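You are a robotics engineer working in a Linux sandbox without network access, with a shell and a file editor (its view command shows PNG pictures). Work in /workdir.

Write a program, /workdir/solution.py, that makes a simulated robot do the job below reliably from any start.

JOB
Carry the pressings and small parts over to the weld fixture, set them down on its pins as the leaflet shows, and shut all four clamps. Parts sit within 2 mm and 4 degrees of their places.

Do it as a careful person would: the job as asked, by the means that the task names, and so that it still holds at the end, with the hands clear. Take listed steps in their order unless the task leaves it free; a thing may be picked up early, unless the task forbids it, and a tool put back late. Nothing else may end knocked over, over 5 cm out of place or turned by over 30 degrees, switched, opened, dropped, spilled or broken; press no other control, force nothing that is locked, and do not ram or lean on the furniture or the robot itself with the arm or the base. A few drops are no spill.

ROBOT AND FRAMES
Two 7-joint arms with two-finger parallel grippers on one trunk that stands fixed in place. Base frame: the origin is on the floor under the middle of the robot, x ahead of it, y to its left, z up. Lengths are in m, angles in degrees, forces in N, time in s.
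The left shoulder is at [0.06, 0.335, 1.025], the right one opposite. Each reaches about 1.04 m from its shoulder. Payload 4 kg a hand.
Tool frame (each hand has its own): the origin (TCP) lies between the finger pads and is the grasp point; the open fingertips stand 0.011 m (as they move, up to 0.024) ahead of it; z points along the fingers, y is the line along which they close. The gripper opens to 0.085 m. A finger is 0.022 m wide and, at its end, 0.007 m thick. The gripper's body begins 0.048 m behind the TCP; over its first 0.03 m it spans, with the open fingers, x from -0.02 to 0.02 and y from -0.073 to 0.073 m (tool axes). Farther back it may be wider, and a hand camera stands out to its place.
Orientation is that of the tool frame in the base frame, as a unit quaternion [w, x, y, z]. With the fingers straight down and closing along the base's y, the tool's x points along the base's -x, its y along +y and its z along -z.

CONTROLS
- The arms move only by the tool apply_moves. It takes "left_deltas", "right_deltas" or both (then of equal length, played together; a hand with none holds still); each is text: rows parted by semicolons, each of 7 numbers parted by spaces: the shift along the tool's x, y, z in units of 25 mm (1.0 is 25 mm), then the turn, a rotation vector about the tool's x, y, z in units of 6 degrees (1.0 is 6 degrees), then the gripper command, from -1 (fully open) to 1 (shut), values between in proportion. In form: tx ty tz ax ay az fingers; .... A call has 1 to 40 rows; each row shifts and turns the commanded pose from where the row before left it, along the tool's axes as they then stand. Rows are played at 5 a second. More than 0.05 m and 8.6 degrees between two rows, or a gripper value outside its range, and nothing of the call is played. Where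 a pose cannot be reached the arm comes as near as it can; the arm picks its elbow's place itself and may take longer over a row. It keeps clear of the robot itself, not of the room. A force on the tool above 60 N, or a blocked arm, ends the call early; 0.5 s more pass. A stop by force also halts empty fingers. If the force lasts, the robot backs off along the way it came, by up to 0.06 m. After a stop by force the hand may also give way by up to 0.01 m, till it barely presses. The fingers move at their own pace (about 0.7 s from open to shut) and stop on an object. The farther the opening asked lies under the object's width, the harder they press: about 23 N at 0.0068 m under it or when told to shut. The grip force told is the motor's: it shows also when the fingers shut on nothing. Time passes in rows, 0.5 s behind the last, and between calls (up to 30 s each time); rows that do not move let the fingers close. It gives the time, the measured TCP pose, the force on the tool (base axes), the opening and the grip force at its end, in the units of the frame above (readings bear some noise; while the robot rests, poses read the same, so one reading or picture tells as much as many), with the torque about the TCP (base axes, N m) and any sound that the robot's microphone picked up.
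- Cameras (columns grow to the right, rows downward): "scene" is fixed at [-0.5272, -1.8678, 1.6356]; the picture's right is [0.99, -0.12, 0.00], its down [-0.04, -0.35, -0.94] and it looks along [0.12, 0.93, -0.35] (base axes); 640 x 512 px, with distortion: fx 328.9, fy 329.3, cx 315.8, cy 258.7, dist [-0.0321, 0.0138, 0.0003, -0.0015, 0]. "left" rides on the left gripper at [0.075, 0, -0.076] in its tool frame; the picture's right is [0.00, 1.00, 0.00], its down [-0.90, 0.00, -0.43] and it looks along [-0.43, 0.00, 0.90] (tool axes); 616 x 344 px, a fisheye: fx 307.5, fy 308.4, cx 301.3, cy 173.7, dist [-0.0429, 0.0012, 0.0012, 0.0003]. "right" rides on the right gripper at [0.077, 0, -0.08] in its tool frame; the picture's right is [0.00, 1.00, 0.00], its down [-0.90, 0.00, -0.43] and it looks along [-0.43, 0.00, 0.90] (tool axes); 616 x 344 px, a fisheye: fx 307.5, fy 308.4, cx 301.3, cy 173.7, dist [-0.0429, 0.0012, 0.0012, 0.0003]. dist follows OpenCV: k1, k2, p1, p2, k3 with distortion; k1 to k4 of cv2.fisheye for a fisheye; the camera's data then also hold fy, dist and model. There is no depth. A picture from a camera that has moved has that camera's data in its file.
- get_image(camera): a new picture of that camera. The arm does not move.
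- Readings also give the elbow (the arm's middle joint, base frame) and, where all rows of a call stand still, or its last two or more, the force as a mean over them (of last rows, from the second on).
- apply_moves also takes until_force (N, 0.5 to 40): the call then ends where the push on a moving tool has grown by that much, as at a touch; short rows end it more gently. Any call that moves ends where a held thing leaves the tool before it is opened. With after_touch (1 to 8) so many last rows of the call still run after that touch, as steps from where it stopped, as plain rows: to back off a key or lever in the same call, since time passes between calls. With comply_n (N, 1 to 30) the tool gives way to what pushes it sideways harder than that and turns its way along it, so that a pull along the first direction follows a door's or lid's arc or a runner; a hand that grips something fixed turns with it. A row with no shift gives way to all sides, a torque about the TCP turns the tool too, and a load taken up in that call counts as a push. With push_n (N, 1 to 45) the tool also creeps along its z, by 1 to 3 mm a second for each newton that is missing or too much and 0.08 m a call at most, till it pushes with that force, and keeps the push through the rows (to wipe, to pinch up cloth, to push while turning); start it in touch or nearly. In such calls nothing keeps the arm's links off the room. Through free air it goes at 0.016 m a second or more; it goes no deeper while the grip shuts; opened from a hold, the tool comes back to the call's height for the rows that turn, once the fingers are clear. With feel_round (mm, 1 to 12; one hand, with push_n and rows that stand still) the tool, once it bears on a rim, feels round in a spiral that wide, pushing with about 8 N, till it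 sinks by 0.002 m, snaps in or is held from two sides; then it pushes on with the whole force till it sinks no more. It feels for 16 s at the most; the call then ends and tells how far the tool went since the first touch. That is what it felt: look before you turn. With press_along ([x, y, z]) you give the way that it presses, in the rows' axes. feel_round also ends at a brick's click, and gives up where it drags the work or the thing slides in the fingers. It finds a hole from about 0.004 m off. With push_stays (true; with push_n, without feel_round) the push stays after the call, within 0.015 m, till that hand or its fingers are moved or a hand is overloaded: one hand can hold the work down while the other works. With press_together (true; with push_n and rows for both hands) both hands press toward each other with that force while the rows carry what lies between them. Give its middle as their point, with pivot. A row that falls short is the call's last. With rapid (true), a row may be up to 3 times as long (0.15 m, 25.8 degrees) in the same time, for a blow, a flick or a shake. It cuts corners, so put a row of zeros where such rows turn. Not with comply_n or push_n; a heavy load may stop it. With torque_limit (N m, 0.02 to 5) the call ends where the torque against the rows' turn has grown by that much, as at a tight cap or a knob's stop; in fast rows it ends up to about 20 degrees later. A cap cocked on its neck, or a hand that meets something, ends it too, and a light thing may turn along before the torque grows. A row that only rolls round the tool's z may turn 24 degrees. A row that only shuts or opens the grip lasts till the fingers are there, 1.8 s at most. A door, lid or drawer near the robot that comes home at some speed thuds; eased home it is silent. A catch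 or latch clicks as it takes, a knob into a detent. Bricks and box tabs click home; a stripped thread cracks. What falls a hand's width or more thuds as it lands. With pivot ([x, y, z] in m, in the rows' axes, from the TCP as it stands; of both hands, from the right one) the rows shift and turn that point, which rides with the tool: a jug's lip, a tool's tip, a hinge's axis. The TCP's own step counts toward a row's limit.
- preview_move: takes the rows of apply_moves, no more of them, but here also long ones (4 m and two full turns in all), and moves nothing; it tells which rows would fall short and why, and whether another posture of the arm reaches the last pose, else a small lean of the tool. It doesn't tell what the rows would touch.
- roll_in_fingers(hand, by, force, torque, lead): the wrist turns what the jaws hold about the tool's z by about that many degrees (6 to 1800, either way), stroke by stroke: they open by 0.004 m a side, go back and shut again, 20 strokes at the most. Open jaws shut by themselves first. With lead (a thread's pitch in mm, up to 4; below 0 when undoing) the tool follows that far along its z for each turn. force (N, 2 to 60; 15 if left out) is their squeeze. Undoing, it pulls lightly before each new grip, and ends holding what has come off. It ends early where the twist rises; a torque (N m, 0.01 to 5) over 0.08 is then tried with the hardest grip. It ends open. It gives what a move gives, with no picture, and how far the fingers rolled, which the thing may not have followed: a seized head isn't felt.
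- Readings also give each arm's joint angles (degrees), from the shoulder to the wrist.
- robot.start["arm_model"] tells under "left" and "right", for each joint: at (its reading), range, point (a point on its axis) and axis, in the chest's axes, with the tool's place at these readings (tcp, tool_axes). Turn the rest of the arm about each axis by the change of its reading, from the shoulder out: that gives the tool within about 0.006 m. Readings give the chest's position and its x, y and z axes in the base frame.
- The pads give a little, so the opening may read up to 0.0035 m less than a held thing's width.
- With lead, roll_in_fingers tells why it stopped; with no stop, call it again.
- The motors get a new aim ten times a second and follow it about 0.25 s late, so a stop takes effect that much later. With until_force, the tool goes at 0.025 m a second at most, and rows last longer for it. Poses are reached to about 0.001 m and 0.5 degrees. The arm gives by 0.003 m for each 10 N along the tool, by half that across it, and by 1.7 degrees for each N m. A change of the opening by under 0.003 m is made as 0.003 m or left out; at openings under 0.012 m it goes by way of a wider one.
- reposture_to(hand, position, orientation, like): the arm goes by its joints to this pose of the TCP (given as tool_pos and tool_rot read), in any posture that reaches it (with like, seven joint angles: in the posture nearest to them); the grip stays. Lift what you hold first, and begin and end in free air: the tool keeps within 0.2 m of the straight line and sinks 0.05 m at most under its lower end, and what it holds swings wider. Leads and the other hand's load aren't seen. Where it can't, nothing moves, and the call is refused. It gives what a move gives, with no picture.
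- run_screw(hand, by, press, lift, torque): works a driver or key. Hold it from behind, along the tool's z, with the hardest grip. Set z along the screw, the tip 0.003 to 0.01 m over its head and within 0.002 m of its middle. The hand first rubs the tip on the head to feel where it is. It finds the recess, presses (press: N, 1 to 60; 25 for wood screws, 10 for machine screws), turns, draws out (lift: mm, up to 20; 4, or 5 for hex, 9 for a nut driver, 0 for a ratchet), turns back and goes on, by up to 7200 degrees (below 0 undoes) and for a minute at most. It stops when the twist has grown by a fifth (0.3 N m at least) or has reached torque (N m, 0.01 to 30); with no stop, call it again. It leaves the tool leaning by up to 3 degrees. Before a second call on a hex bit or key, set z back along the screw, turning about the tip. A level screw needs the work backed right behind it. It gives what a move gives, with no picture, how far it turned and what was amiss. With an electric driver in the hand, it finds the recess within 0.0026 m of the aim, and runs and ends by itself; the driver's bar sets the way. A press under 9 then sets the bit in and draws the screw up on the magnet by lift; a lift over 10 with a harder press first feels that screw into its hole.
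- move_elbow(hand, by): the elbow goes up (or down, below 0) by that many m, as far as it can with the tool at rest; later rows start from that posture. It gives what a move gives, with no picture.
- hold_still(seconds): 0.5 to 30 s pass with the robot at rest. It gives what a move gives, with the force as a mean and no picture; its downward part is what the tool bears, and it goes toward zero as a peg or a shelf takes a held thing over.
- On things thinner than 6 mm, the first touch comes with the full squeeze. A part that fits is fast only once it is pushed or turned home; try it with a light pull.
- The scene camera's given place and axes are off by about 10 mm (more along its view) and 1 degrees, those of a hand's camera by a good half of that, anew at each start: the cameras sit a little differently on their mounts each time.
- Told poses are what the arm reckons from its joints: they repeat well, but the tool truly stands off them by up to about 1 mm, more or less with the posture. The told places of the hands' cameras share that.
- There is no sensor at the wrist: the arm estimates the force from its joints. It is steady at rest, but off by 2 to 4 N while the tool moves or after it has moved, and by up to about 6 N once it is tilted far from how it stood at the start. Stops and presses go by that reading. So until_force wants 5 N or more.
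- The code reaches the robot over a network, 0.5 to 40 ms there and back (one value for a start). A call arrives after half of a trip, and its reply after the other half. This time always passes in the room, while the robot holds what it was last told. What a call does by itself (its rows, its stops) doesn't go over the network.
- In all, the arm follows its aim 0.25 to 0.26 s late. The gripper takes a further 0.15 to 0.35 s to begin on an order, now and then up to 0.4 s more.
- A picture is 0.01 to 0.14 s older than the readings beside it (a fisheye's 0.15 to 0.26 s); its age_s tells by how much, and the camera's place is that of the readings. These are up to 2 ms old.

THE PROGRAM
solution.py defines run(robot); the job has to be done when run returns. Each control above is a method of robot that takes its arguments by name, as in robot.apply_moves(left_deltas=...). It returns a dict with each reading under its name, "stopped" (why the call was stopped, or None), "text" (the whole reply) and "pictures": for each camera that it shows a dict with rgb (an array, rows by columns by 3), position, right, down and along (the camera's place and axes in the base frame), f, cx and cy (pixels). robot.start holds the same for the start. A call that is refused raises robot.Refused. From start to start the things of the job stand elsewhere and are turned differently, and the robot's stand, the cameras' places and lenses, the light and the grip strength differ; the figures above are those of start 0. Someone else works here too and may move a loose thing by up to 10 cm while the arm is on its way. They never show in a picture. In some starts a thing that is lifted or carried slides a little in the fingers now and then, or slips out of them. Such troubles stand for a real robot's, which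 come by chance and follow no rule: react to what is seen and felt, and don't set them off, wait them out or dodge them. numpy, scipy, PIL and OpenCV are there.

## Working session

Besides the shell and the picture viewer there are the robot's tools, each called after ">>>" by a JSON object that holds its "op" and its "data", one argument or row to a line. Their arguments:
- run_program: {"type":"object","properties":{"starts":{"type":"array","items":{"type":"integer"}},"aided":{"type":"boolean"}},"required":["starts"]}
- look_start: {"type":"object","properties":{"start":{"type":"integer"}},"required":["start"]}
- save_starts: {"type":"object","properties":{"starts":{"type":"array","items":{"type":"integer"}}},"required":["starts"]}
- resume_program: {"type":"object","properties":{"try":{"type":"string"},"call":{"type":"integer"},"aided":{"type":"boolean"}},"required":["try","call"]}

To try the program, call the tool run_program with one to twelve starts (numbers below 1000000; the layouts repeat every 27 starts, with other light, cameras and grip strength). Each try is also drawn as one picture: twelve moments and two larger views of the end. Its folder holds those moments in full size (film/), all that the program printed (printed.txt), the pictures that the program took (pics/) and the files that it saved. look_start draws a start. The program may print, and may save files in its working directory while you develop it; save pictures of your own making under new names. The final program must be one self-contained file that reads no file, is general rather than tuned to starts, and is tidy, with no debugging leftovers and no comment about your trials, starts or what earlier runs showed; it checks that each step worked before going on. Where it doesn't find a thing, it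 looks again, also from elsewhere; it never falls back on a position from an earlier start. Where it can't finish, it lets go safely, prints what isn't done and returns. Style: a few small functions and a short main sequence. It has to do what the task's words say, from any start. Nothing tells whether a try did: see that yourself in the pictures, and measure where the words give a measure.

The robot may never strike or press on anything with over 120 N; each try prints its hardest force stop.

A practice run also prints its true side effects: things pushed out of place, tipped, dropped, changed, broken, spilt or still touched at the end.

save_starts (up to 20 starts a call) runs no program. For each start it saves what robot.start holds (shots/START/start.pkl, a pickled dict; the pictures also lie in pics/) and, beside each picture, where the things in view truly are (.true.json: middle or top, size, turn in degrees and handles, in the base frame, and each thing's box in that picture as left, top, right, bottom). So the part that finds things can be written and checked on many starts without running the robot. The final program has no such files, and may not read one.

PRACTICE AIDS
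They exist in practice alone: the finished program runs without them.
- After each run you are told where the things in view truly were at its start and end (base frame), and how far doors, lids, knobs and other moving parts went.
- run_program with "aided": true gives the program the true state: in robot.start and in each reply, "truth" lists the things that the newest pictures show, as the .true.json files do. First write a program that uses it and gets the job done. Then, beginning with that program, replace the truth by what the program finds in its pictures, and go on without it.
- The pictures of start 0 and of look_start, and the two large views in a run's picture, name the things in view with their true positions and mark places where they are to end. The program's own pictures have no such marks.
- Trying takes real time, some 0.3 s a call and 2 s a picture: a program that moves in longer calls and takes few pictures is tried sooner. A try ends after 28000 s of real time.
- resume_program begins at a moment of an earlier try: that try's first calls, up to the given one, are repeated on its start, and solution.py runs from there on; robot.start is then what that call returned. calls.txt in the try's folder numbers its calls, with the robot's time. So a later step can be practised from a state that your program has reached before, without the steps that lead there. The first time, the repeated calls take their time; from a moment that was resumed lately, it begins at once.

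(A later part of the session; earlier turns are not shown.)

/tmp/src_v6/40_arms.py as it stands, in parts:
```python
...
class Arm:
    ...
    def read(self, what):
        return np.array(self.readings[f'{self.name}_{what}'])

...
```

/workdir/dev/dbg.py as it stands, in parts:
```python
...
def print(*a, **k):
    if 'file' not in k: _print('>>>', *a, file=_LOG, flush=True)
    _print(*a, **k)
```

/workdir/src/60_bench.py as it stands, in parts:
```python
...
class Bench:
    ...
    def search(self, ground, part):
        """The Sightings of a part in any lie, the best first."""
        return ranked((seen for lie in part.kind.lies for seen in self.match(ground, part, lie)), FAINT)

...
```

View /tmp/m.png

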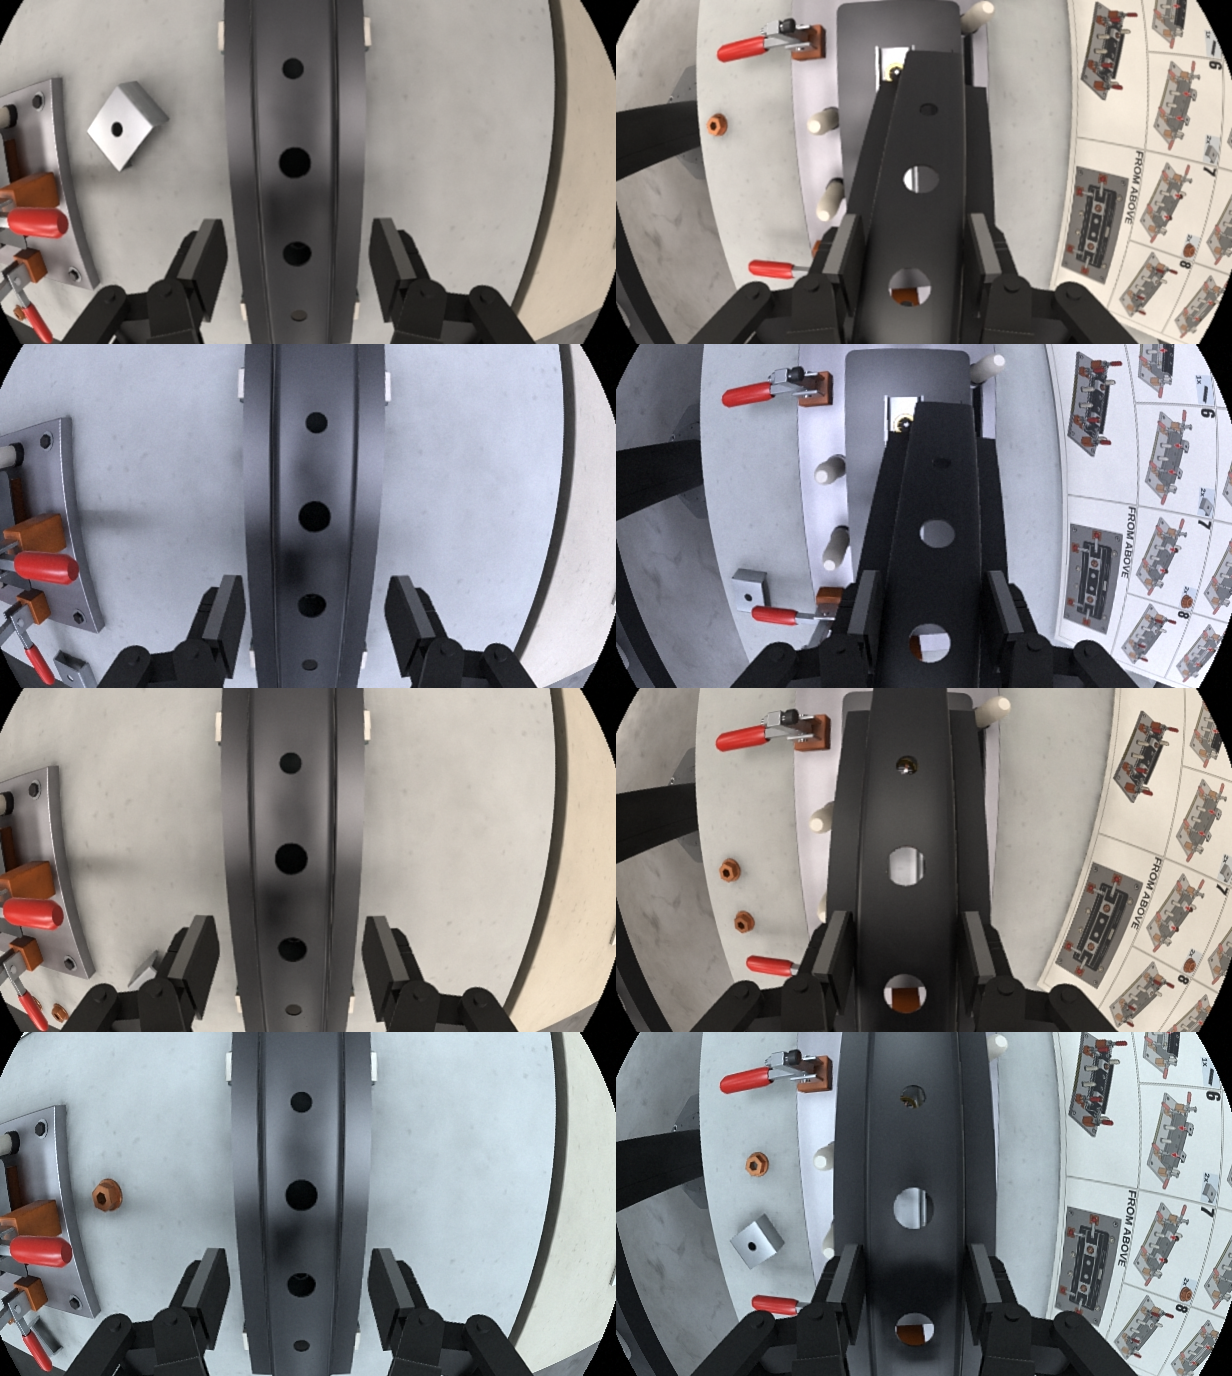

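```bash
cd /workdir; cat > dev/t30.py <<'EOF'
"""first in-hand measurement of every carry"""
import re,glob,sys,numpy as np
rows=[]
for f in sorted(glob.glob('/workdir/runs/0*/trace.txt')):
    run=f.split('/')[-2]
    if run[:3] not in sys.argv[2:]: continue
    cur=None; L=open(f).read().split('\n'); troubled=any('left the tool' in l for l in L)
    for l in L:
        m=re.search(r'PLAN (\w+) .* cost \S+ (\w+) w (\S+) tilt (\S+) twist (\S+) (\S+)',l)
        if m: cur=dict(run=run,name=m[1],arm=m[2][0],w=m[3],t=m[4],tw=(m[5],m[6]),troubled=troubled,q=[]); rows.append(cur)
        elif cur is not None and 'slid' not in cur:
            if 'move sweep<carry' in l: cur['err']=re.search(r'err (\[.*?\]) F (\[.*?\]) w (\S+)',l).groups()
            if 'see_in_hand q' in l: cur['q'].append(float(re.search(r' q (\S+)',l)[1]))
            if 'in hand' in l: cur['slid']=np.array(re.search(r'slid \[(.*)\]',l)[1].split(),float)
for r in rows:
    if 'slid' in r and eval(sys.argv[1],dict(r,s=r['slid'],np=np,qm=np.nanmax(r['q']))): print(r['run'],r['name'],r['arm'],r['w'],r['t'],*r['tw'],'T' if r['troubled'] else '-','q%.2f'%np.nanmax(r['q']),r['slid'],r['err'][1],r['err'][2])
EOF
python3 dev/t30.py "name=='CROSS'" 024 025 026 027 | awk '{$2="";print}' | sed 's/_start/ /' | sort -k5,5 -k6,6 | cut -c1-120; echo; python3 dev/t30.py "name!='CROSS' and (qm<.3 or np.abs(s[3:]).max()>3 or np.abs(s[:3]).max()>3.5)" 024 025 026 027 | cut -c1-130
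```

```text
024 162  r 44 0 10 68 T q0.57 [ 1. 0.1 0.7 -0.1 0. -0. ] [ 1.2 0.5 -5.1] 43.5
024 168  r 44 0 10 68 - q0.65 [ 0.7 0.4 -5.7 -0.9 0. 0. ] [ 1.1 0.6 -4.9] 42.0
026 186  r 44 0 10 68 - q0.59 [-0.5 0.1 -6.2 -0.7 0. -0. ] [ 0.6 -1.8 -4.8] 42.2
026 189  r 44 0 10 68 - q0.63 [-0.2 0.3 1.1 -0.3 0. 0. ] [ 0.8 -0.2 -5.4] 43.7
026 195  r 44 0 10 68 T q0.60 [ 0.8 0.3 0.3 0.3 0. -0. ] [ 0.8 -0.1 -3.3] 43.5
026 196  r 44 0 10 68 - q0.69 [-0.6 -0.2 -0.5 0. 0. 0. ] [ 0.2 -0.1 -4.8] 43.2
024 169  r 44 0 11 68 - q0.53 [ 0.6 1.1 1.4 0.2 0. -0. ] [-0.2 0.8 -3.5] 44.0
024 172  r 44 0 11 68 - q0.64 [ 0.8 -0.5 -0.9 -0.5 0. 0. ] [ 1.7 1.8 -2.9] 43.2
027 199  r 44 0 11 68 - q0.62 [ 0.2 0.8 0.4 0.2 -0. 0. ] [-0.6 0. -5.3] 43.5
025 180  r 44 0 15 72 T q0.58 [-0.6 0. -0.5 -0.5 -0. -0. ] [-3.6 0.8 -3.5] 43.6
026 185  r 44 0 15 72 - q0.48 [ 0. 0.2 0.1 -0. 0. -0. ] [ 0. 1.1 -4.5] 43.7
027 207  r 44 0 15 72 T q0.51 [ 0.6 1. 0.3 0.5 0. -0. ] [ 1. -0.4 -4.1] 43.7
024 165  r 44 0 26 68 T q0.61 [ 0.1 -0.6 -4.2 -1. 0. 0. ] [ 0.2 0.2 -4.5] 41.9
026 192  r 44 0 26 68 - q0.67 [-0.6 0.1 -0.3 -0.3 0. 0. ] [-2. 0.9 -5.5] 43.5
025 178  r 44 0 3 63 - q0.64 [-0.2 -0.3 -0.4 -0.5 0. 0. ] [-3.4 -1. -3.8] 43.5
027 205  r 44 0 3 63 - q0.62 [-0.1 0.8 -0.2 -0.3 0. -0. ] [ 1.1 0.7 -5.8] 43.2
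025 184  r 44 0 31 74 - q0.63 [-0.3 0.8 0.4 -0.3 0. -0. ] [-1.5 -0.2 -4.8] 43.7
027 204  r 44 0 5 64 - q0.58 [-0.1 -0.1 0.3 0. -0. 0. ] [ 1.2 0.5 -6.2] 43.5
027 204  r 44 0 6 64 - q0.56 [-0.1 0.4 0.4 0.1 0. 0. ] [-0.7 0.5 -5.3] 43.5
024 164  r 44 10 7 68 - q0.62 [ 0.8 0.6 0.1 -0.4 -0. -0. ] [-0.4 0. -4.1] 43.7
024 166  r 44 10 7 68 T q0.65 [ 0.4 0.9 0.6 -0.5 -0. -0. ] [-2. 0.7 -3.1] 43.6
024 167  r 44 10 7 68 - q0.71 [ 0.8 0.3 -0.1 -0.3 -0. 0. ] [ 0.2 -0.2 -4.8] 43.2
024 171  r 44 10 7 68 - q0.80 [ 0.1 0.1 -0.1 -0.4 0. -0. ] [-0.7 -0.6 -5.2] 43.1
025 173  r 44 10 7 68 T q0.35 [-0. 0. 0. -0. -0. -0.] [-0.9 0.2 -3.8] 43.2
025 174  r 44 10 7 68 - q0.55 [ 1. 0.4 0.4 -0.1 0. 0. ] [-1.3 1.1 -3.9] 43.6
025 175  r 44 10 7 68 - q0.68 [ 0.4 -0.4 -0.2 -0.5 0. 0. ] [-0.6 -0.4 -4.7] 43.3
025 176  r 44 10 7 68 - q0.72 [ 0.9 -0.1 -0.2 -0.7 -0. 0. ] [-1.5 -0.4 -5.2] 43.2
025 177  r 44 10 7 68 - q0.58 [-1. 1. -0.2 -0.4 0. 0. ] [-0.3 0.1 -4.7] 43.7
025 181  r 44 10 7 68 - q0.52 [ 0.6 -1.2 -3.3 -2.4 0. -0. ] [ 0. 0.4 -4.7] 42.8
025 182  r 44 10 7 68 T q0.59 [ 0.3 -4.8 -2.5 -17. 0. 0. ] [-0.2 -0.1 -5.7] 42.9
026 187  r 44 10 7 68 - q0.71 [-0.4 0.5 -1. -0.6 -0. 0. ] [ 0.1 0.1 -5.3] 43.2
026 191  r 44 10 7 68 T q0.46 [-0.4 -1.6 -4.6 -9.2 0. 0. ] [ 1. 2.2 -5.6] 42.9
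026 193  r 44 10 7 68 - q0.58 [-0.1 0.4 0.3 -0.2 -0. -0. ] [ 0.1 1.3 -3.7] 43.6
026 194  r 44 10 7 68 - q0.63 [ 0.6 0.8 -0.6 -1.1 -0. -0. ] [ 0.3 0.6 -5.7] 43.7
027 198  r 44 10 7 68 T q0.22 [ 0. -0. -0. 0. -0. 0.] [ 2.5 -6.1 2.5] 42.4
027 200  r 44 10 7 68 - q0.58 [-0.4 0.3 0.3 0.2 0. 0. ] [ 0.1 -0.3 -5.9] 43.7
027 201  r 44 10 7 68 T q0.71 [ 0.4 -0.1 0.2 -0.1 -0. 0. ] [ 0.2 1.1 -5.5] 43.6
027 202  r 44 10 7 68 - q0.58 [ 0.7 1.2 -0.2 -0.1 -0. 0. ] [-1.8 -0.6 -5.2] 43.5
027 203  r 44 10 7 69 - q0.68 [ 0.3 1.2 0.1 -0.4 -0. 0. ] [ 0.2 0.7 -4.1] 43.7
027 204  r 44 10 7 68 - q0.26 [ 0. -0. 0. -0. -0. -0.] [-0.8 -0.1 -6.1] 43.2
027 208  r 44 10 7 68 T q0.13 [ 0. -0. 0. -0. -0. 0.] [ 0.5 -8. 8.8] 42.8
024 163  r 44 20 2 68 - q0.71 [0. 0.7 0.5 0.1 0. 0. ] [-1.2 0.1 -4.5] 43.6
026 190  r 44 20 2 68 - q0.73 [ 0.8 0.8 0.3 0.1 0. -0. ] [-0.4 -1.5 -4.4] 43.5
024 170  r 44 28 -3 68 - q0.79 [-0. -0.9 0.4 0.1 -0. 0. ] [ 2.1 -0.3 -5.7] 43.5
025 183  r 44 28 -3 68 - q0.63 [-0.1 -0.1 -1.5 -0.6 0. 0. ] [-0.5 0.7 -4.6] 43.1
027 197  r 44 28 -3 68 - q0.72 [ 0.6 -0.4 -0.2 0.3 -0. 0. ] [ 0.5 2.2 -6. ] 43.6
024 161  r 44 28 -4 68 - q0.52 [-0.3 -0.4 -1.1 -0.1 0. 0. ] [-1.3 1.5 -3.6] 43.6
026 188  r 44 28 -4 68 - q0.73 [-0.4 -0.9 -0.2 -0.3 0. -0. ] [-1. 1.6 -1.9] 43.3
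027 204  r 44 28 6 76 - q0.75 [-0.9 -0.6 -0.2 0.1 -0. 0. ] [ 0.1 1.1 -4.4] 43.5
027 204  r 44 36 6 79 - q0.75 [-1.1 -0.5 -0.5 -0.4 0. -0. ] [ 0.9 -0.4 -5.4] 43.5
025 179  l 44 36 69 -74 - q0.63 [-0.1 -0.3 1.4 0.4 0. 0. ] [-1.4 0.1 -4. ] 44.6
027 206  l 44 36 70 -74 T q0.58 [-1.5 0.5 -1.3 -0.6 -0. 0. ] [ 1.2 -1.1 -3.1] 43.7

024_start161 CHANNEL l 31 20 -46 -78 - q0.63 [ 1.7 -0.6  0.6 -0.3 -6.   0. ] [ 0.1  0.1 -1.8] 31.0
024_start161 BRACKET l 48 10 -6 -79 - q0.57 [-0.8 -2.6 -1.9 -7.8  0.   0. ] [ 0.3  0.1 -1.1] 49.3
024_start162 BRACKET r 48 36 -0 77 T q0.63 [ 0.4 -0.1 -3.9  0.2  0.   0. ] [1.5 0.9 0.8] 48.0
024_start162 NUT r 19 64 -48 5 T q0.85 [-0.1  0.  -5.2 -0.   0.  -0. ] [ 0.6  0.6 -0.8] 19.2
024_start164 CHANNEL l 31 36 -45 -76 - q0.53 [-0.6  0.8 -4.3  0.8 -0.  -0. ] [ 1.5  0.  -1.3] 30.8
024_start165 CHANNEL r 31 20 -56 82 T q0.56 [-2.3 -0.7  1.5  0.1  6.   0. ] [ 0.3 -0.3 -0.9] 30.7
024_start166 FLOOR l 2 44 -12 -80 T q0.71 [ 0.9 -1.6 -6.5  0.1 -1.3 -0. ] [-2.  -0.4 -4.7] 2.0
024_start169 CHANNEL r 31 20 27 77 - q0.58 [ 1.6  0.1 -0.2  0.1 -6.  -0. ] [ 0.7  0.3 -0.8] 30.8
024_start170 CHANNEL r 31 28 91 68 - q0.63 [-2.  -0.5  1.4 -0.5  6.  -0. ] [ 0.3  0.1 -0.8] 30.8
024_start171 CHANNEL l 31 36 -38 -76 - q0.69 [ 1.6 -0.2  1.1  0.1 -6.  -0. ] [-1.3  1.3 -1.1] 30.7
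024_start172 CHANNEL r 31 36 -104 83 - q0.52 [ 1.4 -0.   1.9  0.5 -6.  -0. ] [ 0.7 -0.4 -0.4] 30.8
025_start173 FLOOR l 2 36 -18 -77 T q0.58 [ 1.7  0.5 -7.7  1.2 -1.7  0. ] [-2.8  0.4 -6.2] 2.0
025_start173 CHANNEL r 31 20 -13 73 T q0.64 [-1.9 -0.7  0.9 -0.7  6.  -0. ] [ 0.6  1.2 -1.7] 30.7
025_start175 CHANNEL r 31 28 26 76 - q0.63 [-1.6 -0.5  0.3 -0.3  6.  -0. ] [-0.9 -0.8 -1.8] 30.8
025_start176 CHANNEL r 31 20 -9 72 - q0.51 [ 2.4 -0.9  2.3 -0.4 -6.   0. ] [-0.1 -1.2 -2.2] 30.7
025_start177 CHANNEL l 31 44 -52 -79 - q0.53 [ 2.4 -0.5  1.3  0.  -6.  -0. ] [ 0.5  0.9 -0.2] 30.8
025_start178 FLOOR r 2 20 -63 -124 - q0.65 [ 1.7 -0.3 -7.4  0.9 -6.2 -0. ] [-1.1  1.4 -5. ] 2.1
025_start178 CHANNEL r 31 10 -79 69 - q0.55 [ 1.4  0.3  2.6  1.4 -6.  -0.1] [-1.6 -0.2 -2.2] 30.8
025_start180 CHANNEL l 31 36 -34 -68 T q0.62 [-1.6 -0.9  1.4 -0.1  6.  -0. ] [ 0.7 -0.1 -1.8] 30.8
025_start182 CHANNEL r 31 20 86 72 T q0.62 [ 2.2 -0.4  2.4  0.4 -6.  -0. ] [ 1.4 -0.5 -0.7] 30.8
025_start184 CHANNEL r 31 0 -66 74 - q0.57 [ 0.1 -1.1 -4.  -2.2  0.  -0. ] [-0.8 -1.2 -1.2] 30.4
026_start185 BRACKET l 40 20 80 35 - q0.69 [ 0.3  0.6 -4.8 -0.  -0.  -0. ] [-0.3 -0.2 -0.1] 40.0
026_start193 CHANNEL l 31 44 -45 -79 - q0.66 [-2.4 -0.2  0.3 -0.3  6.  -0. ] [-0.4 -0.9 -3.2] 30.8
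026_start195 CHANNEL l 31 36 -23 -72 T q0.61 [-2.8 -0.4  1.3 -0.5  6.  -0. ] [-0.6 -3.1 -1.6] 30.7
026_start196 CHANNEL r 31 20 27 77 - q0.62 [ 1.3 -0.3  1.   0.  -6.  -0. ] [-0.5 -1.  -1.5] 30.8
027_start198 CHANNEL l 31 36 -38 -76 T q0.56 [ 2.6 -0.2  0.4 -0.  -6.   0. ] [-1.4  0.3 -2.4] 30.7
027_start199 CHANNEL r 31 36 -104 83 - q0.62 [ 1.7  0.1  0.7  0.3 -6.  -0. ] [ 0.2 -2.3 -1.7] 30.7
027_start200 BRACKET r 48 10 40 74 - q0.51 [ -0.   -6.2   0.3 -15.6  -0.   -0. ] [ 0.3  0.9 -1.6] 49.3
027_start201 CHANNEL r 31 28 9 76 T q0.58 [ 0.4  1.7 -4.2  1.3 -0.  -0. ] [-0.8  1.3 -3.4] 30.8
027_start202 CHANNEL r 31 28 27 76 - q0.56 [ 2.1 -0.1  1.1 -0.3 -6.   0. ] [-1.8 -0.6 -0.1] 30.8
027_start205 FLOOR r 2 20 -63 -124 - q0.56 [ 0.9  0.2 -9.4  0.9 -2.6 -0. ] [ 1.9  1.  -6. ] 1.9
027_start205 CHANNEL r 31 10 -79 69 - q0.49 [ 1.5  0.3  1.6  0.4 -6.  -0. ] [ 0.4  1.1 -1.3] 30.7
027_start206 FLOOR l 2 20 -22 -68 T q0.58 [ 2.2 -0.8 -9.1  1.1 -2.  -0. ] [ 0.4 -0.2 -3.8] 2.1
027_start206 CHANNEL l 31 20 -37 -65 T q0.57 [-2.5 -0.1  0.1 -0.3  6.  -0. ] [ 0.5 -0.8 -0.2] 30.8
027_start207 CHANNEL r 31 20 -87 81 T q0.69 [ 2.2 -0.1  1.7 -0.1 -6.   0. ] [-0.3 -2.1 -1.3] 30.8
027_start208 CHANNEL l 31 44 -49 -79 T q0.54 [-2.  -0.4  1.3  0.2  6.   0. ] [-0.2 -1.6  0.7] 30.7/workdir/dev/t30.py:16: RuntimeWarning: All-NaN axis encountered
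  if 'slid' in r and eval(sys.argv[1],dict(r,s=r['slid'],np=np,qm=np.nanmax(r['q']))): print(r['run'],r['name'],r['arm'],r['w'],r['t'],*r['tw'],'T' if r['troubled'] else '-','q%.2f'%np.nanmax(r['q']),r['slid'],r['err'][1],r['err'][2])
/workdir/dev/t30.py:16: RuntimeWarning: All-NaN axis encountered
  if 'slid' in r and eval(sys.argv[1],dict(r,s=r['slid'],np=np,qm=np.nanmax(r['q']))): print(r['run'],r['name'],r['arm'],r['w'],r['t'],*r['tw'],'T' if r['troubled'] else '-','q%.2f'%np.nanmax(r['q']),r['slid'],r['err'][1],r['err'][2])
```

```bash
cd /workdir; ls; ls src dev; wc -l src/*; ls runs | tail -30
```

```text
__pycache__
dev
pics
runs
shots
solution.py
src
start0
dev:
ba.py
base.py
brief.sh
cam.py
cases.py
cases2.py
dbg.py
drops.py
e1.py
e2.py
e3.py
e4.py
e5.py
e6.py
exp_aim.py
exp_drop.py
exp_fall.py
exp_lean.py
exp_scatter.py
exp_tumble.py
exp_views.py
he0.npy
holds.py
inhand.py
lib.py
mk.sh
mock.py
mont.py
ortho.py
scatter.py
scatter018.pkl
shapefit.py
slips.py
slips2.py
story.py
t1.py
t10.py
t11.py
t12.py
t13.py
t14.py
t15.py
t16.py
t17.py
t18.py
t19.py
t2.py
t20.py
t21.py
t22.py
t23.py
t24.py
t25.py
t26.py
t27.py
t28.py
t29.py
t3.py
t30.py
t4.py
t5.py
t6.py
t7.py
t8.py
t9.py
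top.py

src:
10_geometry.py
20_models.py
30_views.py
40_arms.py
50_plans.py
60_bench.py
70_job.py
  174 src/10_geometry.py
  187 src/20_models.py
  226 src/30_views.py
  173 src/40_arms.py
  217 src/50_plans.py
  277 src/60_bench.py
  285 src/70_job.py
 1539 total
026_start190
026_start191
026_start192
026_start193
026_start194
026_start195
026_start196
027_start197
027_start198
027_start199
027_start200
027_start201
027_start202
027_start203
027_start204
027_start205
027_start206
027_start207
027_start208
mock0
mock1
mock10
mock16
mock17
mock18
mock19
mock2
mock22
mock3
mock5
```

```bash
cd /workdir; cat src/10_geometry.py src/20_models.py
```

```text
from collections import namedtuple
from copy import copy
from functools import cached_property, lru_cache
from itertools import chain

import cv2
import numpy as np
from scipy.ndimage import minimum_filter1d
from scipy.spatial import ConvexHull, cKDTree
from scipy.spatial.transform import Rotation


# ---------------------------------------------------------------- poses (4 x 4, mm and degrees)

def shift(x=0., y=0., z=0.):
    pose = np.eye(4)
    pose[:3, 3] = x, y, z
    return pose


def turn(x=0., y=0., z=0.):
    pose = np.eye(4)
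    pose[:3, :3] = Rotation.from_rotvec([x, y, z], degrees=True).as_matrix()
    return pose


def lean(bearing, tilt):
    """A tool's turn: the fingers tilt out from the vertical toward a bearing, the camera on their outer side."""
    return turn(z=bearing) @ turn(y=-tilt) @ turn(x=180)


def nudge(v):
    """The pose of a shift v[:3] and a rotation vector v[3:]."""
    return shift(*v[:3]) @ turn(*v[3:])


def between(a, b):
    """The nudge that leads from pose a to pose b, in a's axes."""
    d = inv(a) @ b
    return np.r_[d[:3, 3], Rotation.from_matrix(d[:3, :3]).as_rotvec(degrees=True)]


def inv(pose):
    out = np.eye(4)
    out[:3, :3] = pose[:3, :3].T
    out[:3, 3] = -pose[:3, :3].T @ pose[:3, 3]
    return out


def put(pose, points):
    return np.asarray(points, float) @ pose[:3, :3].T + pose[:3, 3]


def heading(v):
    return np.degrees(np.arctan2(v[1], v[0]))


def wrap(angle, period=360.):
    return (angle + period / 2) % period - period / 2


def tilt_of(pose):
    return np.degrees(np.arccos(np.clip(pose[2, 2], -1, 1)))


# ---------------------------------------------------------------- shapes

class Solid:
    """A convex body, with its faces as half spaces and its edges with their two normals."""

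    def __init__(self, points, matched=True):
        self.points, self.matched = np.array(points, float), matched
        hull = ConvexHull(self.points)
        self.triangles, self.planes = hull.simplices, np.unique(hull.equations.round(6), axis=0)
        self.edges = np.array([
            [*self.points[np.delete(hull.simplices[i], k)], hull.equations[i, :3], hull.equations[j, :3]]
            for i in range(len(hull.simplices)) for k, j in enumerate(hull.neighbors[i])
            if i < j and hull.equations[i, :3] @ hull.equations[j, :3] < 0.9999])

    def skin(self):
        """Points all over the surface, about 2 mm apart."""
        for corners in self.points[self.triangles]:
            a, b, c = corners[np.argsort(-np.linalg.norm(np.roll(corners, 1, 0) - np.roll(corners, 2, 0), axis=1))]
            u, v = np.meshgrid(*(np.linspace(0, 1, int(np.linalg.norm(d - a) / 2) + 2) for d in (b, c)))
            yield (a + u[..., None] * (b - a) + v[..., None] * (c - a))[u + v < 1.001]

    def hides(self, points, eye):
        depth = points @ self.planes[:, :3].T + self.planes[:, 3] + 0.3
        rate = (eye - points) @ self.planes[:, :3].T
        cross = -depth / np.where(np.abs(rate) < 1e-9, 1e-9, rate)
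        enter = np.where(rate <= -1e-9, cross, 0).max(1)
        leave = np.where(rate > -1e-9, cross, 1).min(1)
        return np.maximum(enter, 0) < np.minimum(leave, 1)


def box(x, y, z, matched=True):
    """Each side is a range, or a half width about zero."""
    x, y, z = ((-s, s) if np.isscalar(s) else s for s in (x, y, z))
    return Solid([(a, b, c) for a in x for b in y for c in z], matched)


def circle(x, y, z, radius, sides=20):
    a = np.arange(sides) * 2 * np.pi / sides
    return np.c_[x + radius * np.cos(a), y + radius * np.sin(a), np.full(sides, z)]


def post(x, y, levels, sides=20, matched=True):
    """An upright round body through (height, radius) levels."""
    return Solid(np.vstack([circle(x, y, z, r, sides) for z, r in levels]), matched)


def rim(points, up=1.):
    """The edges of a hole or a mark in a level face."""
    return np.array([[a, b, (0, 0, up), (0, 0, up / 2)] for a, b in zip(points, np.roll(points, 1, 0))])


class Shape:
    def __init__(self, solids, rims=(), spacing=3.):
        self.solids, self.rims, self.spacing = solids, rims, spacing
        edges = np.vstack([s.edges for s in solids if s.matched] + list(rims))
        length = np.linalg.norm(edges[:, 1] - edges[:, 0], axis=1)
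        count = np.ceil(length / spacing).astype(int)
        along = np.concatenate([(np.arange(n) + .5) / n for n in count])[:, None]
        edges = np.repeat(edges, count, 0)
        points = edges[:, 0] + along * (edges[:, 1] - edges[:, 0])
        self.points, self.normals = points, edges[:, 2:]
        self.tangents = (edges[:, 1] - edges[:, 0]) / np.repeat(length, count)[:, None]
        self.sharp = (edges[:, 2] * edges[:, 3]).sum(1) < 0.7
        self.corners = np.vstack([s.points for s in solids])
        self.size = np.ptp(self.corners, axis=0).max()
        self.middles = np.array([s.points.mean(0) for s in solids])
        self.radii = np.array([np.linalg.norm(s.points - s.points.mean(0), axis=1).max() for s in solids])

    def moved(self, pose):
        rims = [rim @ pose[:3, :3].T + np.outer((1, 1, 0, 0), pose[:3, 3]) for rim in self.rims]
        return Shape([Solid(put(pose, solid.points), solid.matched) for solid in self.solids], rims, self.spacing)

    def resting(self, rotation):
        """The pose in which the shape, so turned, stands on the origin."""
        corners = put(rotation, self.corners)
        return shift(*-(corners.min(0) + corners.max(0))[:2] / 2, -corners[:, 2].min()) @ rotation

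    def foot(self, pose):
        """The point under the shape's origin, level with its lowest corner."""
        return np.r_[pose[:2, 3], put(pose, self.corners)[:, 2].min()]

    @cached_property
    def skin(self):
        return np.vstack([points for solid in self.solids for points in solid.skin()])

    def hides(self, points, eye):
        covered = np.zeros(len(points), bool)
        if len(points):
            middle = points.mean(0)
            sight, spread = eye - middle, np.linalg.norm(points - middle, axis=1).max()
            along = np.clip((self.middles - middle) @ sight / (sight @ sight), 0, 1)
            near = np.linalg.norm(self.middles - middle - along[:, None] * sight, axis=1) < self.radii + spread
            for k in np.flatnonzero(near):
                covered |= self.solids[k].hides(points, eye)
        return covered

    def outline(self, eye):
        """Which edge points an eye sees, at a place in the shape's own frame."""
        facing = np.einsum('ijk,ik->ij', self.normals, eye - self.points) > 0
        index = np.flatnonzero(np.where(self.sharp, facing.any(1), facing[:, 0] != facing[:, 1]))
        return index[~self.hides(self.points[index], eye)]


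def hidden(points, eye, things):
    """Which points lie in or behind one of the things (shape, pose)."""
    covered = np.zeros(len(points), bool)
    for shape, pose in things:
        covered[~covered] = shape.hides(put(inv(pose), points[~covered]), put(inv(pose), eye))
    return covered


# ---------------------------------------------------------------- the gripper, the fixture and the parts

BENCH, BENCH_EDGE, RACK_TOP = 740., -235., 24.
PIN_Y, PIN_TIP = 70., 100.
SIDES = (1, -1)
LEVER_SHUT, LEVER_OPEN = 0., 95.


def fingertip(opening):
    """How far the fingertips stand ahead of the TCP."""
    return np.sqrt(57 ** 2 - (opening / 2 - 5) ** 2) - 32.3


@lru_cache(None)
def fingers(opening):
    half, tip = opening / 2, fingertip(opening)
    pads = [box(12.5, (s * (half - 1), s * (half + 10)), (tip - 40, tip + 1.5)) for s in SIDES]
    links = [box(21, (s * (half - 8), s * (half + 34)), (-60, tip - 33)) for s in SIDES]
    return pads + links


OPEN_PADS = Shape([box(11, (s * a, s * b), (fingertip(85) - 37.5, fingertip(85)))
                   for a, b in ((42.5, 43.8), (43.8, 49.5)) for s in SIDES], spacing=1.5)


@lru_cache(None)
def hand_balls(opening):
    """The hand, its camera and the wrist as balls (x, y, z, radius) in the tool frame."""
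    half, tip = opening / 2, fingertip(opening)
    finger = [(x, half + 3.5, tip - back, 3.5) for x in (-7.5, 0, 7.5) for back in (3, 9, 15, 22, 29)]
    finger += [(0, half + 8.5, tip - back, 5) for back in (10, 18, 26)]
    link = np.linspace((1.25 * half + 12, tip - 47), (56 + .15 * half, -64 - .52 * half), 4)
    finger += [(x * s, y, z, r) for s in SIDES for x, y, z, r in (
        (5, half + 8, tip - 37, 9), (9, half / 2 + 8, tip - 56, 11), *((5, y, z, 11) for y, z in link))]
    finger += [(0, 20, -68, 21), (0, 34, -88, 21), (-44, 5, -96, 15), (-44, 5, -112, 15), (55, 28, -162, 22)]
    body = [(x, y, z, 14) for x, y, z in circle(0, 0, -113, 25, 10)] + [(80, 0, -100, 24), (52, 0, -114, 14), (55, 0, -162, 22)]
    body += [(0, 0, z, r) for z, r in ((-88, 23), (-138, 40), (-180, 46), (-220, 48), (-260, 50), (-305, 55))]
    return np.array(body + [(x, s * y, z, r) for x, y, z, r in finger for s in SIDES])


def hinge(x, y, z, facing):
    """A clamp's frame: its lever turns about y, and x points in over the work."""
    return shift(x, y, z) @ turn(z=facing)


CLAMPS = {'left front': hinge(-79, 108, 60, 0), 'right front': hinge(-79, -108, 60, 0),
          'left end': hinge(0, 168, 88, -90), 'right end': hinge(0, -168, 88, 90)}
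LEVER = Shape([post(0, 0, [(32.3, 6.5), (37, 8.4), (80, 8.4), (85.3, 5.5)]), box(6, 4, (0, 36), False),
               box((-6, 60), 5, 7, False), box((46, 62), 8, (-19, 16), False)], spacing=2)


def lever_pose(clamp, angle):
    return CLAMPS[clamp] @ turn(y=-angle)


def fixture_solids():
    solids = [box((-101, 91), 189, (0, 16))]
    for s in SIDES:
        solids += [box(45.7, (s * 100, s * 124), (16, 32.5)), box(14.7, (s * 154, s * 182.5), (16, 66)),
                   box((-93, -65.5), (s * 93.3, s * 122.8), (16, 38)),
                   post(0, s * PIN_Y, [(16, 15.9), (22, 15.9)]), post(0, s * PIN_Y, [(22, 10.9), (40.5, 10.9)]),
                   post(0, s * PIN_Y, [(40.5, 4.5), (84, 4.5), (PIN_TIP, 1.3)])]
        solids += [box((t * 21, t * 45), (s * 101.2, s * 122.9), (32.5, 40.5)) for t in SIDES]
        solids += [post(x, s * 172, [(16, 5.3), (20, 5.3)], 12) for x in (-85, 75)]
        for x, y in ((-61.6, s * 35), (69.4, s * 122)):
            solids += [post(x, y, [(16, 10.8), (19, 10.8)]), post(x, y, [(19, 8.9), (74, 8.9), (88, 4.6)])]
    return solids + [Solid(put(pose, box(13, 12, (-22, 9)).points), False) for pose in CLAMPS.values()]


def walls(foot, head, thickness, length):
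    """A pair of sloping walls along y, each from an outer (x, z) at its foot to one at its head."""
    return [Solid([(s * (x - d), y, z) for x, z in (foot, head) for d in (0, thickness) for y in (length, -length)])
            for s in SIDES]


def pin_holes(z, radius, up=1.):
    return [rim(circle(0, s * PIN_Y, z, radius), up) for s in SIDES]


FIXTURE = Shape(fixture_solids(), spacing=4)
FLOOR = Shape(
    [Solid([(5 + s * x, t * y, z) for x, y in ((55, 132), (52.7, 137.7), (47, 140))
            for s in SIDES for t in SIDES for z in (0, 2)]), box((60.3, 62.3), 106, (2, 26))],
    pin_holes(2, 4.7) + [rim(circle(0, 0, 2, 8.7)), rim(np.array([(43, 18, 2), (43, -18, 2), (54.6, -18, 2), (54.6, 18, 2)]))])
CHANNEL = Shape([box(12.8, 95, (0, 1.5))] + walls((14.3, 0), (15.6, 16), 1.5, 95), pin_holes(1.5, 4.9) + pin_holes(0, 4.9, -1), 2.5)
TUBE = Shape([post(0, 0, [(0, 8.65), (26, 8.65)])], [rim(circle(0, 0, 26, 5.5)), rim(circle(0, 0, 0, 5.5), -1)], 1.5)
CROSS = Shape(
    [Solid([(s * x, t * 130, z) for x, z in ((23.8, 2), (18.6, 30)) for s in SIDES for t in SIDES]), box(40, 130, (0, 2))],
    pin_holes(30, 4.8) + [rim(circle(0, s * 25, 30, 7.8)) for s in SIDES])
BRACKET = Shape([box(21.5, 20, (20, 22))] + walls((25.3, 0), (21.5, 20), 2, 20),
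                [rim(circle(0, 0, 22, 5)), rim(circle(0, 0, 20, 5), -1)], 1.5)
NUT = Shape([post(0, 0, [(0, 12.6), (3, 12.6)]), post(0, 0, [(3, 10.7), (13, 10.7)], 6)],
            [rim(circle(0, 0, 13, 5.4, 6)), rim(circle(0, 0, 0, 5.4), -1)], 1.5)
ROLLED_NUT = Shape([NUT.solids[0], post(0, 0, [(3, 10.2), (13, 10.2)])], [rim(circle(0, 0, 13, 4.8)), rim(circle(0, 0, 0, 4.8), -1)], 1.5)
RACKS = Shape([part for y, half in ((390, 54), (-385, 45)) for part in (
    box(110, (y - 15, y + 15), (0, 7)), *(box((s * 85, s * 105), (y - half, y + half), (0, RACK_TOP)) for s in SIDES))])


# ---------------------------------------------------------------- how the parts lie and how they are held

# pose: the tool's in the part's frame. width, wide: the opening on the part, and to get round it.
Hold = namedtuple('Hold', 'cost pose width wide')
# period: the turn after which a part looks the same. A part that has tumbled is taken with one of the holds
# in turns and set down as righted shows, which is a step nearer to upright.
Lie = namedtuple('Lie', 'shape period holds turns righted', defaults=((), None))
# roll: how far a part may lean as it goes down the pins. rests: the levels and slopes on which it may lie.
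# The first lie is the upright one.
Kind = namedtuple('Kind', 'name seats roll warm rests lies')


def on_tips(tilt, opening):
    """The pose of a tool that tilts toward x and stands on the origin with the lowest edge of its fingertips."""
    return lean(0, tilt) @ shift(11, 0, -fingertip(opening))


def pinches(width, wide, low, top, bearings, at=(0, 0), cost=0., best=20, steepest=64):
    """Holds from the height low up to top, the fingers tilted toward a bearing, their patch of contact centred.

    Each comes also in a dearer form for tight places: higher up, and with the fingers less far open.
    """
    holds = []
    for more, wide, low in ((0, wide, low), (6, max(width + 7, 13), min((low + top) / 2, low + 6))):
        for tilt in (tilt for tilt in (0, 10, 20, 28, 36, 44, 50, 57, 64) if tilt <= steepest):
            t, depth = np.radians(max(tilt, 1)), (top - low) / 2
            middle = (min(depth / np.tan(t), 22 / np.cos(t) - depth * np.tan(t)) - depth * np.tan(t)) / 2
            holds += [Hold(cost + more + abs(tilt - best) / (4 + .3 * best),
                           shift(*at, low) @ turn(z=bearing) @ shift(x=-middle) @ on_tips(tilt, width), width, wide)
                      for bearing in bearings]
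    return holds


def turning_pinches(righted, width, wide, lows, tilts):
    """Holds that close along x, with the fingertips' lowest corner at the heights lows before and after a turn."""
    holds = []
    for tilt in tilts:
        corners = put(lean(90, tilt), [(s * 11, 0, fingertip(width)) for s in SIDES])
        z = lows[0] - corners[:, 2].min()
        y = (lows[1] - put(righted, corners + (0, 0, z))[:, 2].min()) / righted[2, 1]
        holds += [Hold(abs(tilt - np.median(tilts)) / 10, shift(0, y, z) @ lean(90, tilt) @ turn(z=flip), width, wide)
                  for flip in (0, 180)]
    return holds


def tumbled(shape, rotation, period, holds, back, turning=None, above=0.):
    """The lie of a part after a rotation. back is the rotation that rights it, with these holds or with turning ones."""
    shape = shape.moved(shape.resting(rotation))
    righted = shift(z=above) @ shape.resting(back)
    return Lie(shape, period, holds, turning_pinches(righted, *turning) if turning else holds, righted)


def on_pins(z):
    return [shift(0, s * PIN_Y, z) for s in SIDES]


ALONG_Y, QUARTER = (90, -90), (30, 38, 45, 52, 60)
ON_BENCH = [shift(z=z) for z in (0, 16, 45, 75, 54, RACK_TOP)]
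ON_RACK = [shift(z=RACK_TOP), shift(z=14) @ turn(x=10), shift(z=14) @ turn(x=-10), shift(),
           shift(z=13) @ turn(y=14), shift(z=13) @ turn(y=-14), shift(z=43)]
KINDS = [
    Kind('floor pressing', [shift(z=42)], 10, False, ON_RACK, [
        Lie(FLOOR, 360, pinches(2, 24, 4.5, 26, ALONG_Y, (61.3, 0), steepest=50))]),
    Kind('channel', [shift(z=44)], 10, False, ON_BENCH, [
        Lie(CHANNEL, 180, pinches(31, 46, 4, 16, [90], steepest=50)),
        tumbled(CHANNEL, turn(y=85.4), 360, pinches(16, 30, 17, 31, ALONG_Y, steepest=36), turn(y=-38)),
        tumbled(CHANNEL, turn(y=180), 180, pinches(30, 42, 7, 16, [90], steepest=28), turn(y=-62), above=12)]),
    Kind('crush tube', on_pins(45.5), 0, True, ON_BENCH, [
        Lie(TUBE, 15, pinches(17.3, 31, 14, 26, [0])),
        tumbled(TUBE, turn(x=90), 180, pinches(17.3, 29, 3, 14, [90]) + pinches(26, 38, 3, 17, [0]),
                turn(x=-90), (17.3, 29, (2.5, 4), QUARTER))]),
    Kind('cross member', [shift(z=44)], 7, False, ON_RACK, [
        Lie(CROSS, 180, pinches(44, 60, 12, 17, [90], best=0, steepest=50))]),
    Kind('seat bracket', on_pins(54), 0, False, ON_BENCH, [
        Lie(BRACKET, 180, pinches(48, 64, 7, 16, [90]) + pinches(40, 55, 14, 22, [0], cost=2)),
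        tumbled(BRACKET, turn(x=180), 180, pinches(50, 64, 12, 32, [90]) + pinches(2, 20, 11, 22, ALONG_Y, (23.4, 0), 2)
                + pinches(40, 55, 5, 22, (0, 180), (23.4, 0), 2),
                turn(x=-90), (50, 64, (6, 9), QUARTER)),
        tumbled(BRACKET, turn(x=90), 360, pinches(49, 64, 24, 40, ALONG_Y) + pinches(2, 18, 28, 40, (0, 180), (0, -10), 2),
                turn(x=-90), (48, 64, (9, 5), QUARTER)),
        tumbled(BRACKET, turn(x=100.7) @ turn(z=90), 360, pinches(40, 55, 28, 44, ALONG_Y, (0, -10)),
                turn(x=-90), (40, 55, (10, 12), QUARTER))]),
    Kind('weld nut', on_pins(76), 0, True, ON_BENCH, [
        Lie(NUT, 60, pinches(19, 34, 4.5, 13, [30]) + pinches(19, 34, 4.5, 13, [0], cost=4)),
        tumbled(ROLLED_NUT, turn(x=180), 15, pinches(25.5, 37, 5, 18, [0]), turn(x=-73), (25.5, 37, (2.5, 2.5), (22, 30, 37, 44, 51))),
        tumbled(ROLLED_NUT, turn(x=105), 360, pinches(25, 37, 5, 20, ALONG_Y, (0, 5)) + pinches(14, 28, 7, 22, (0, 180), cost=2),
                turn(x=-72), (25, 37, (2.5, 2.5), (12, 20, 28, 36)), above=3)])]
```

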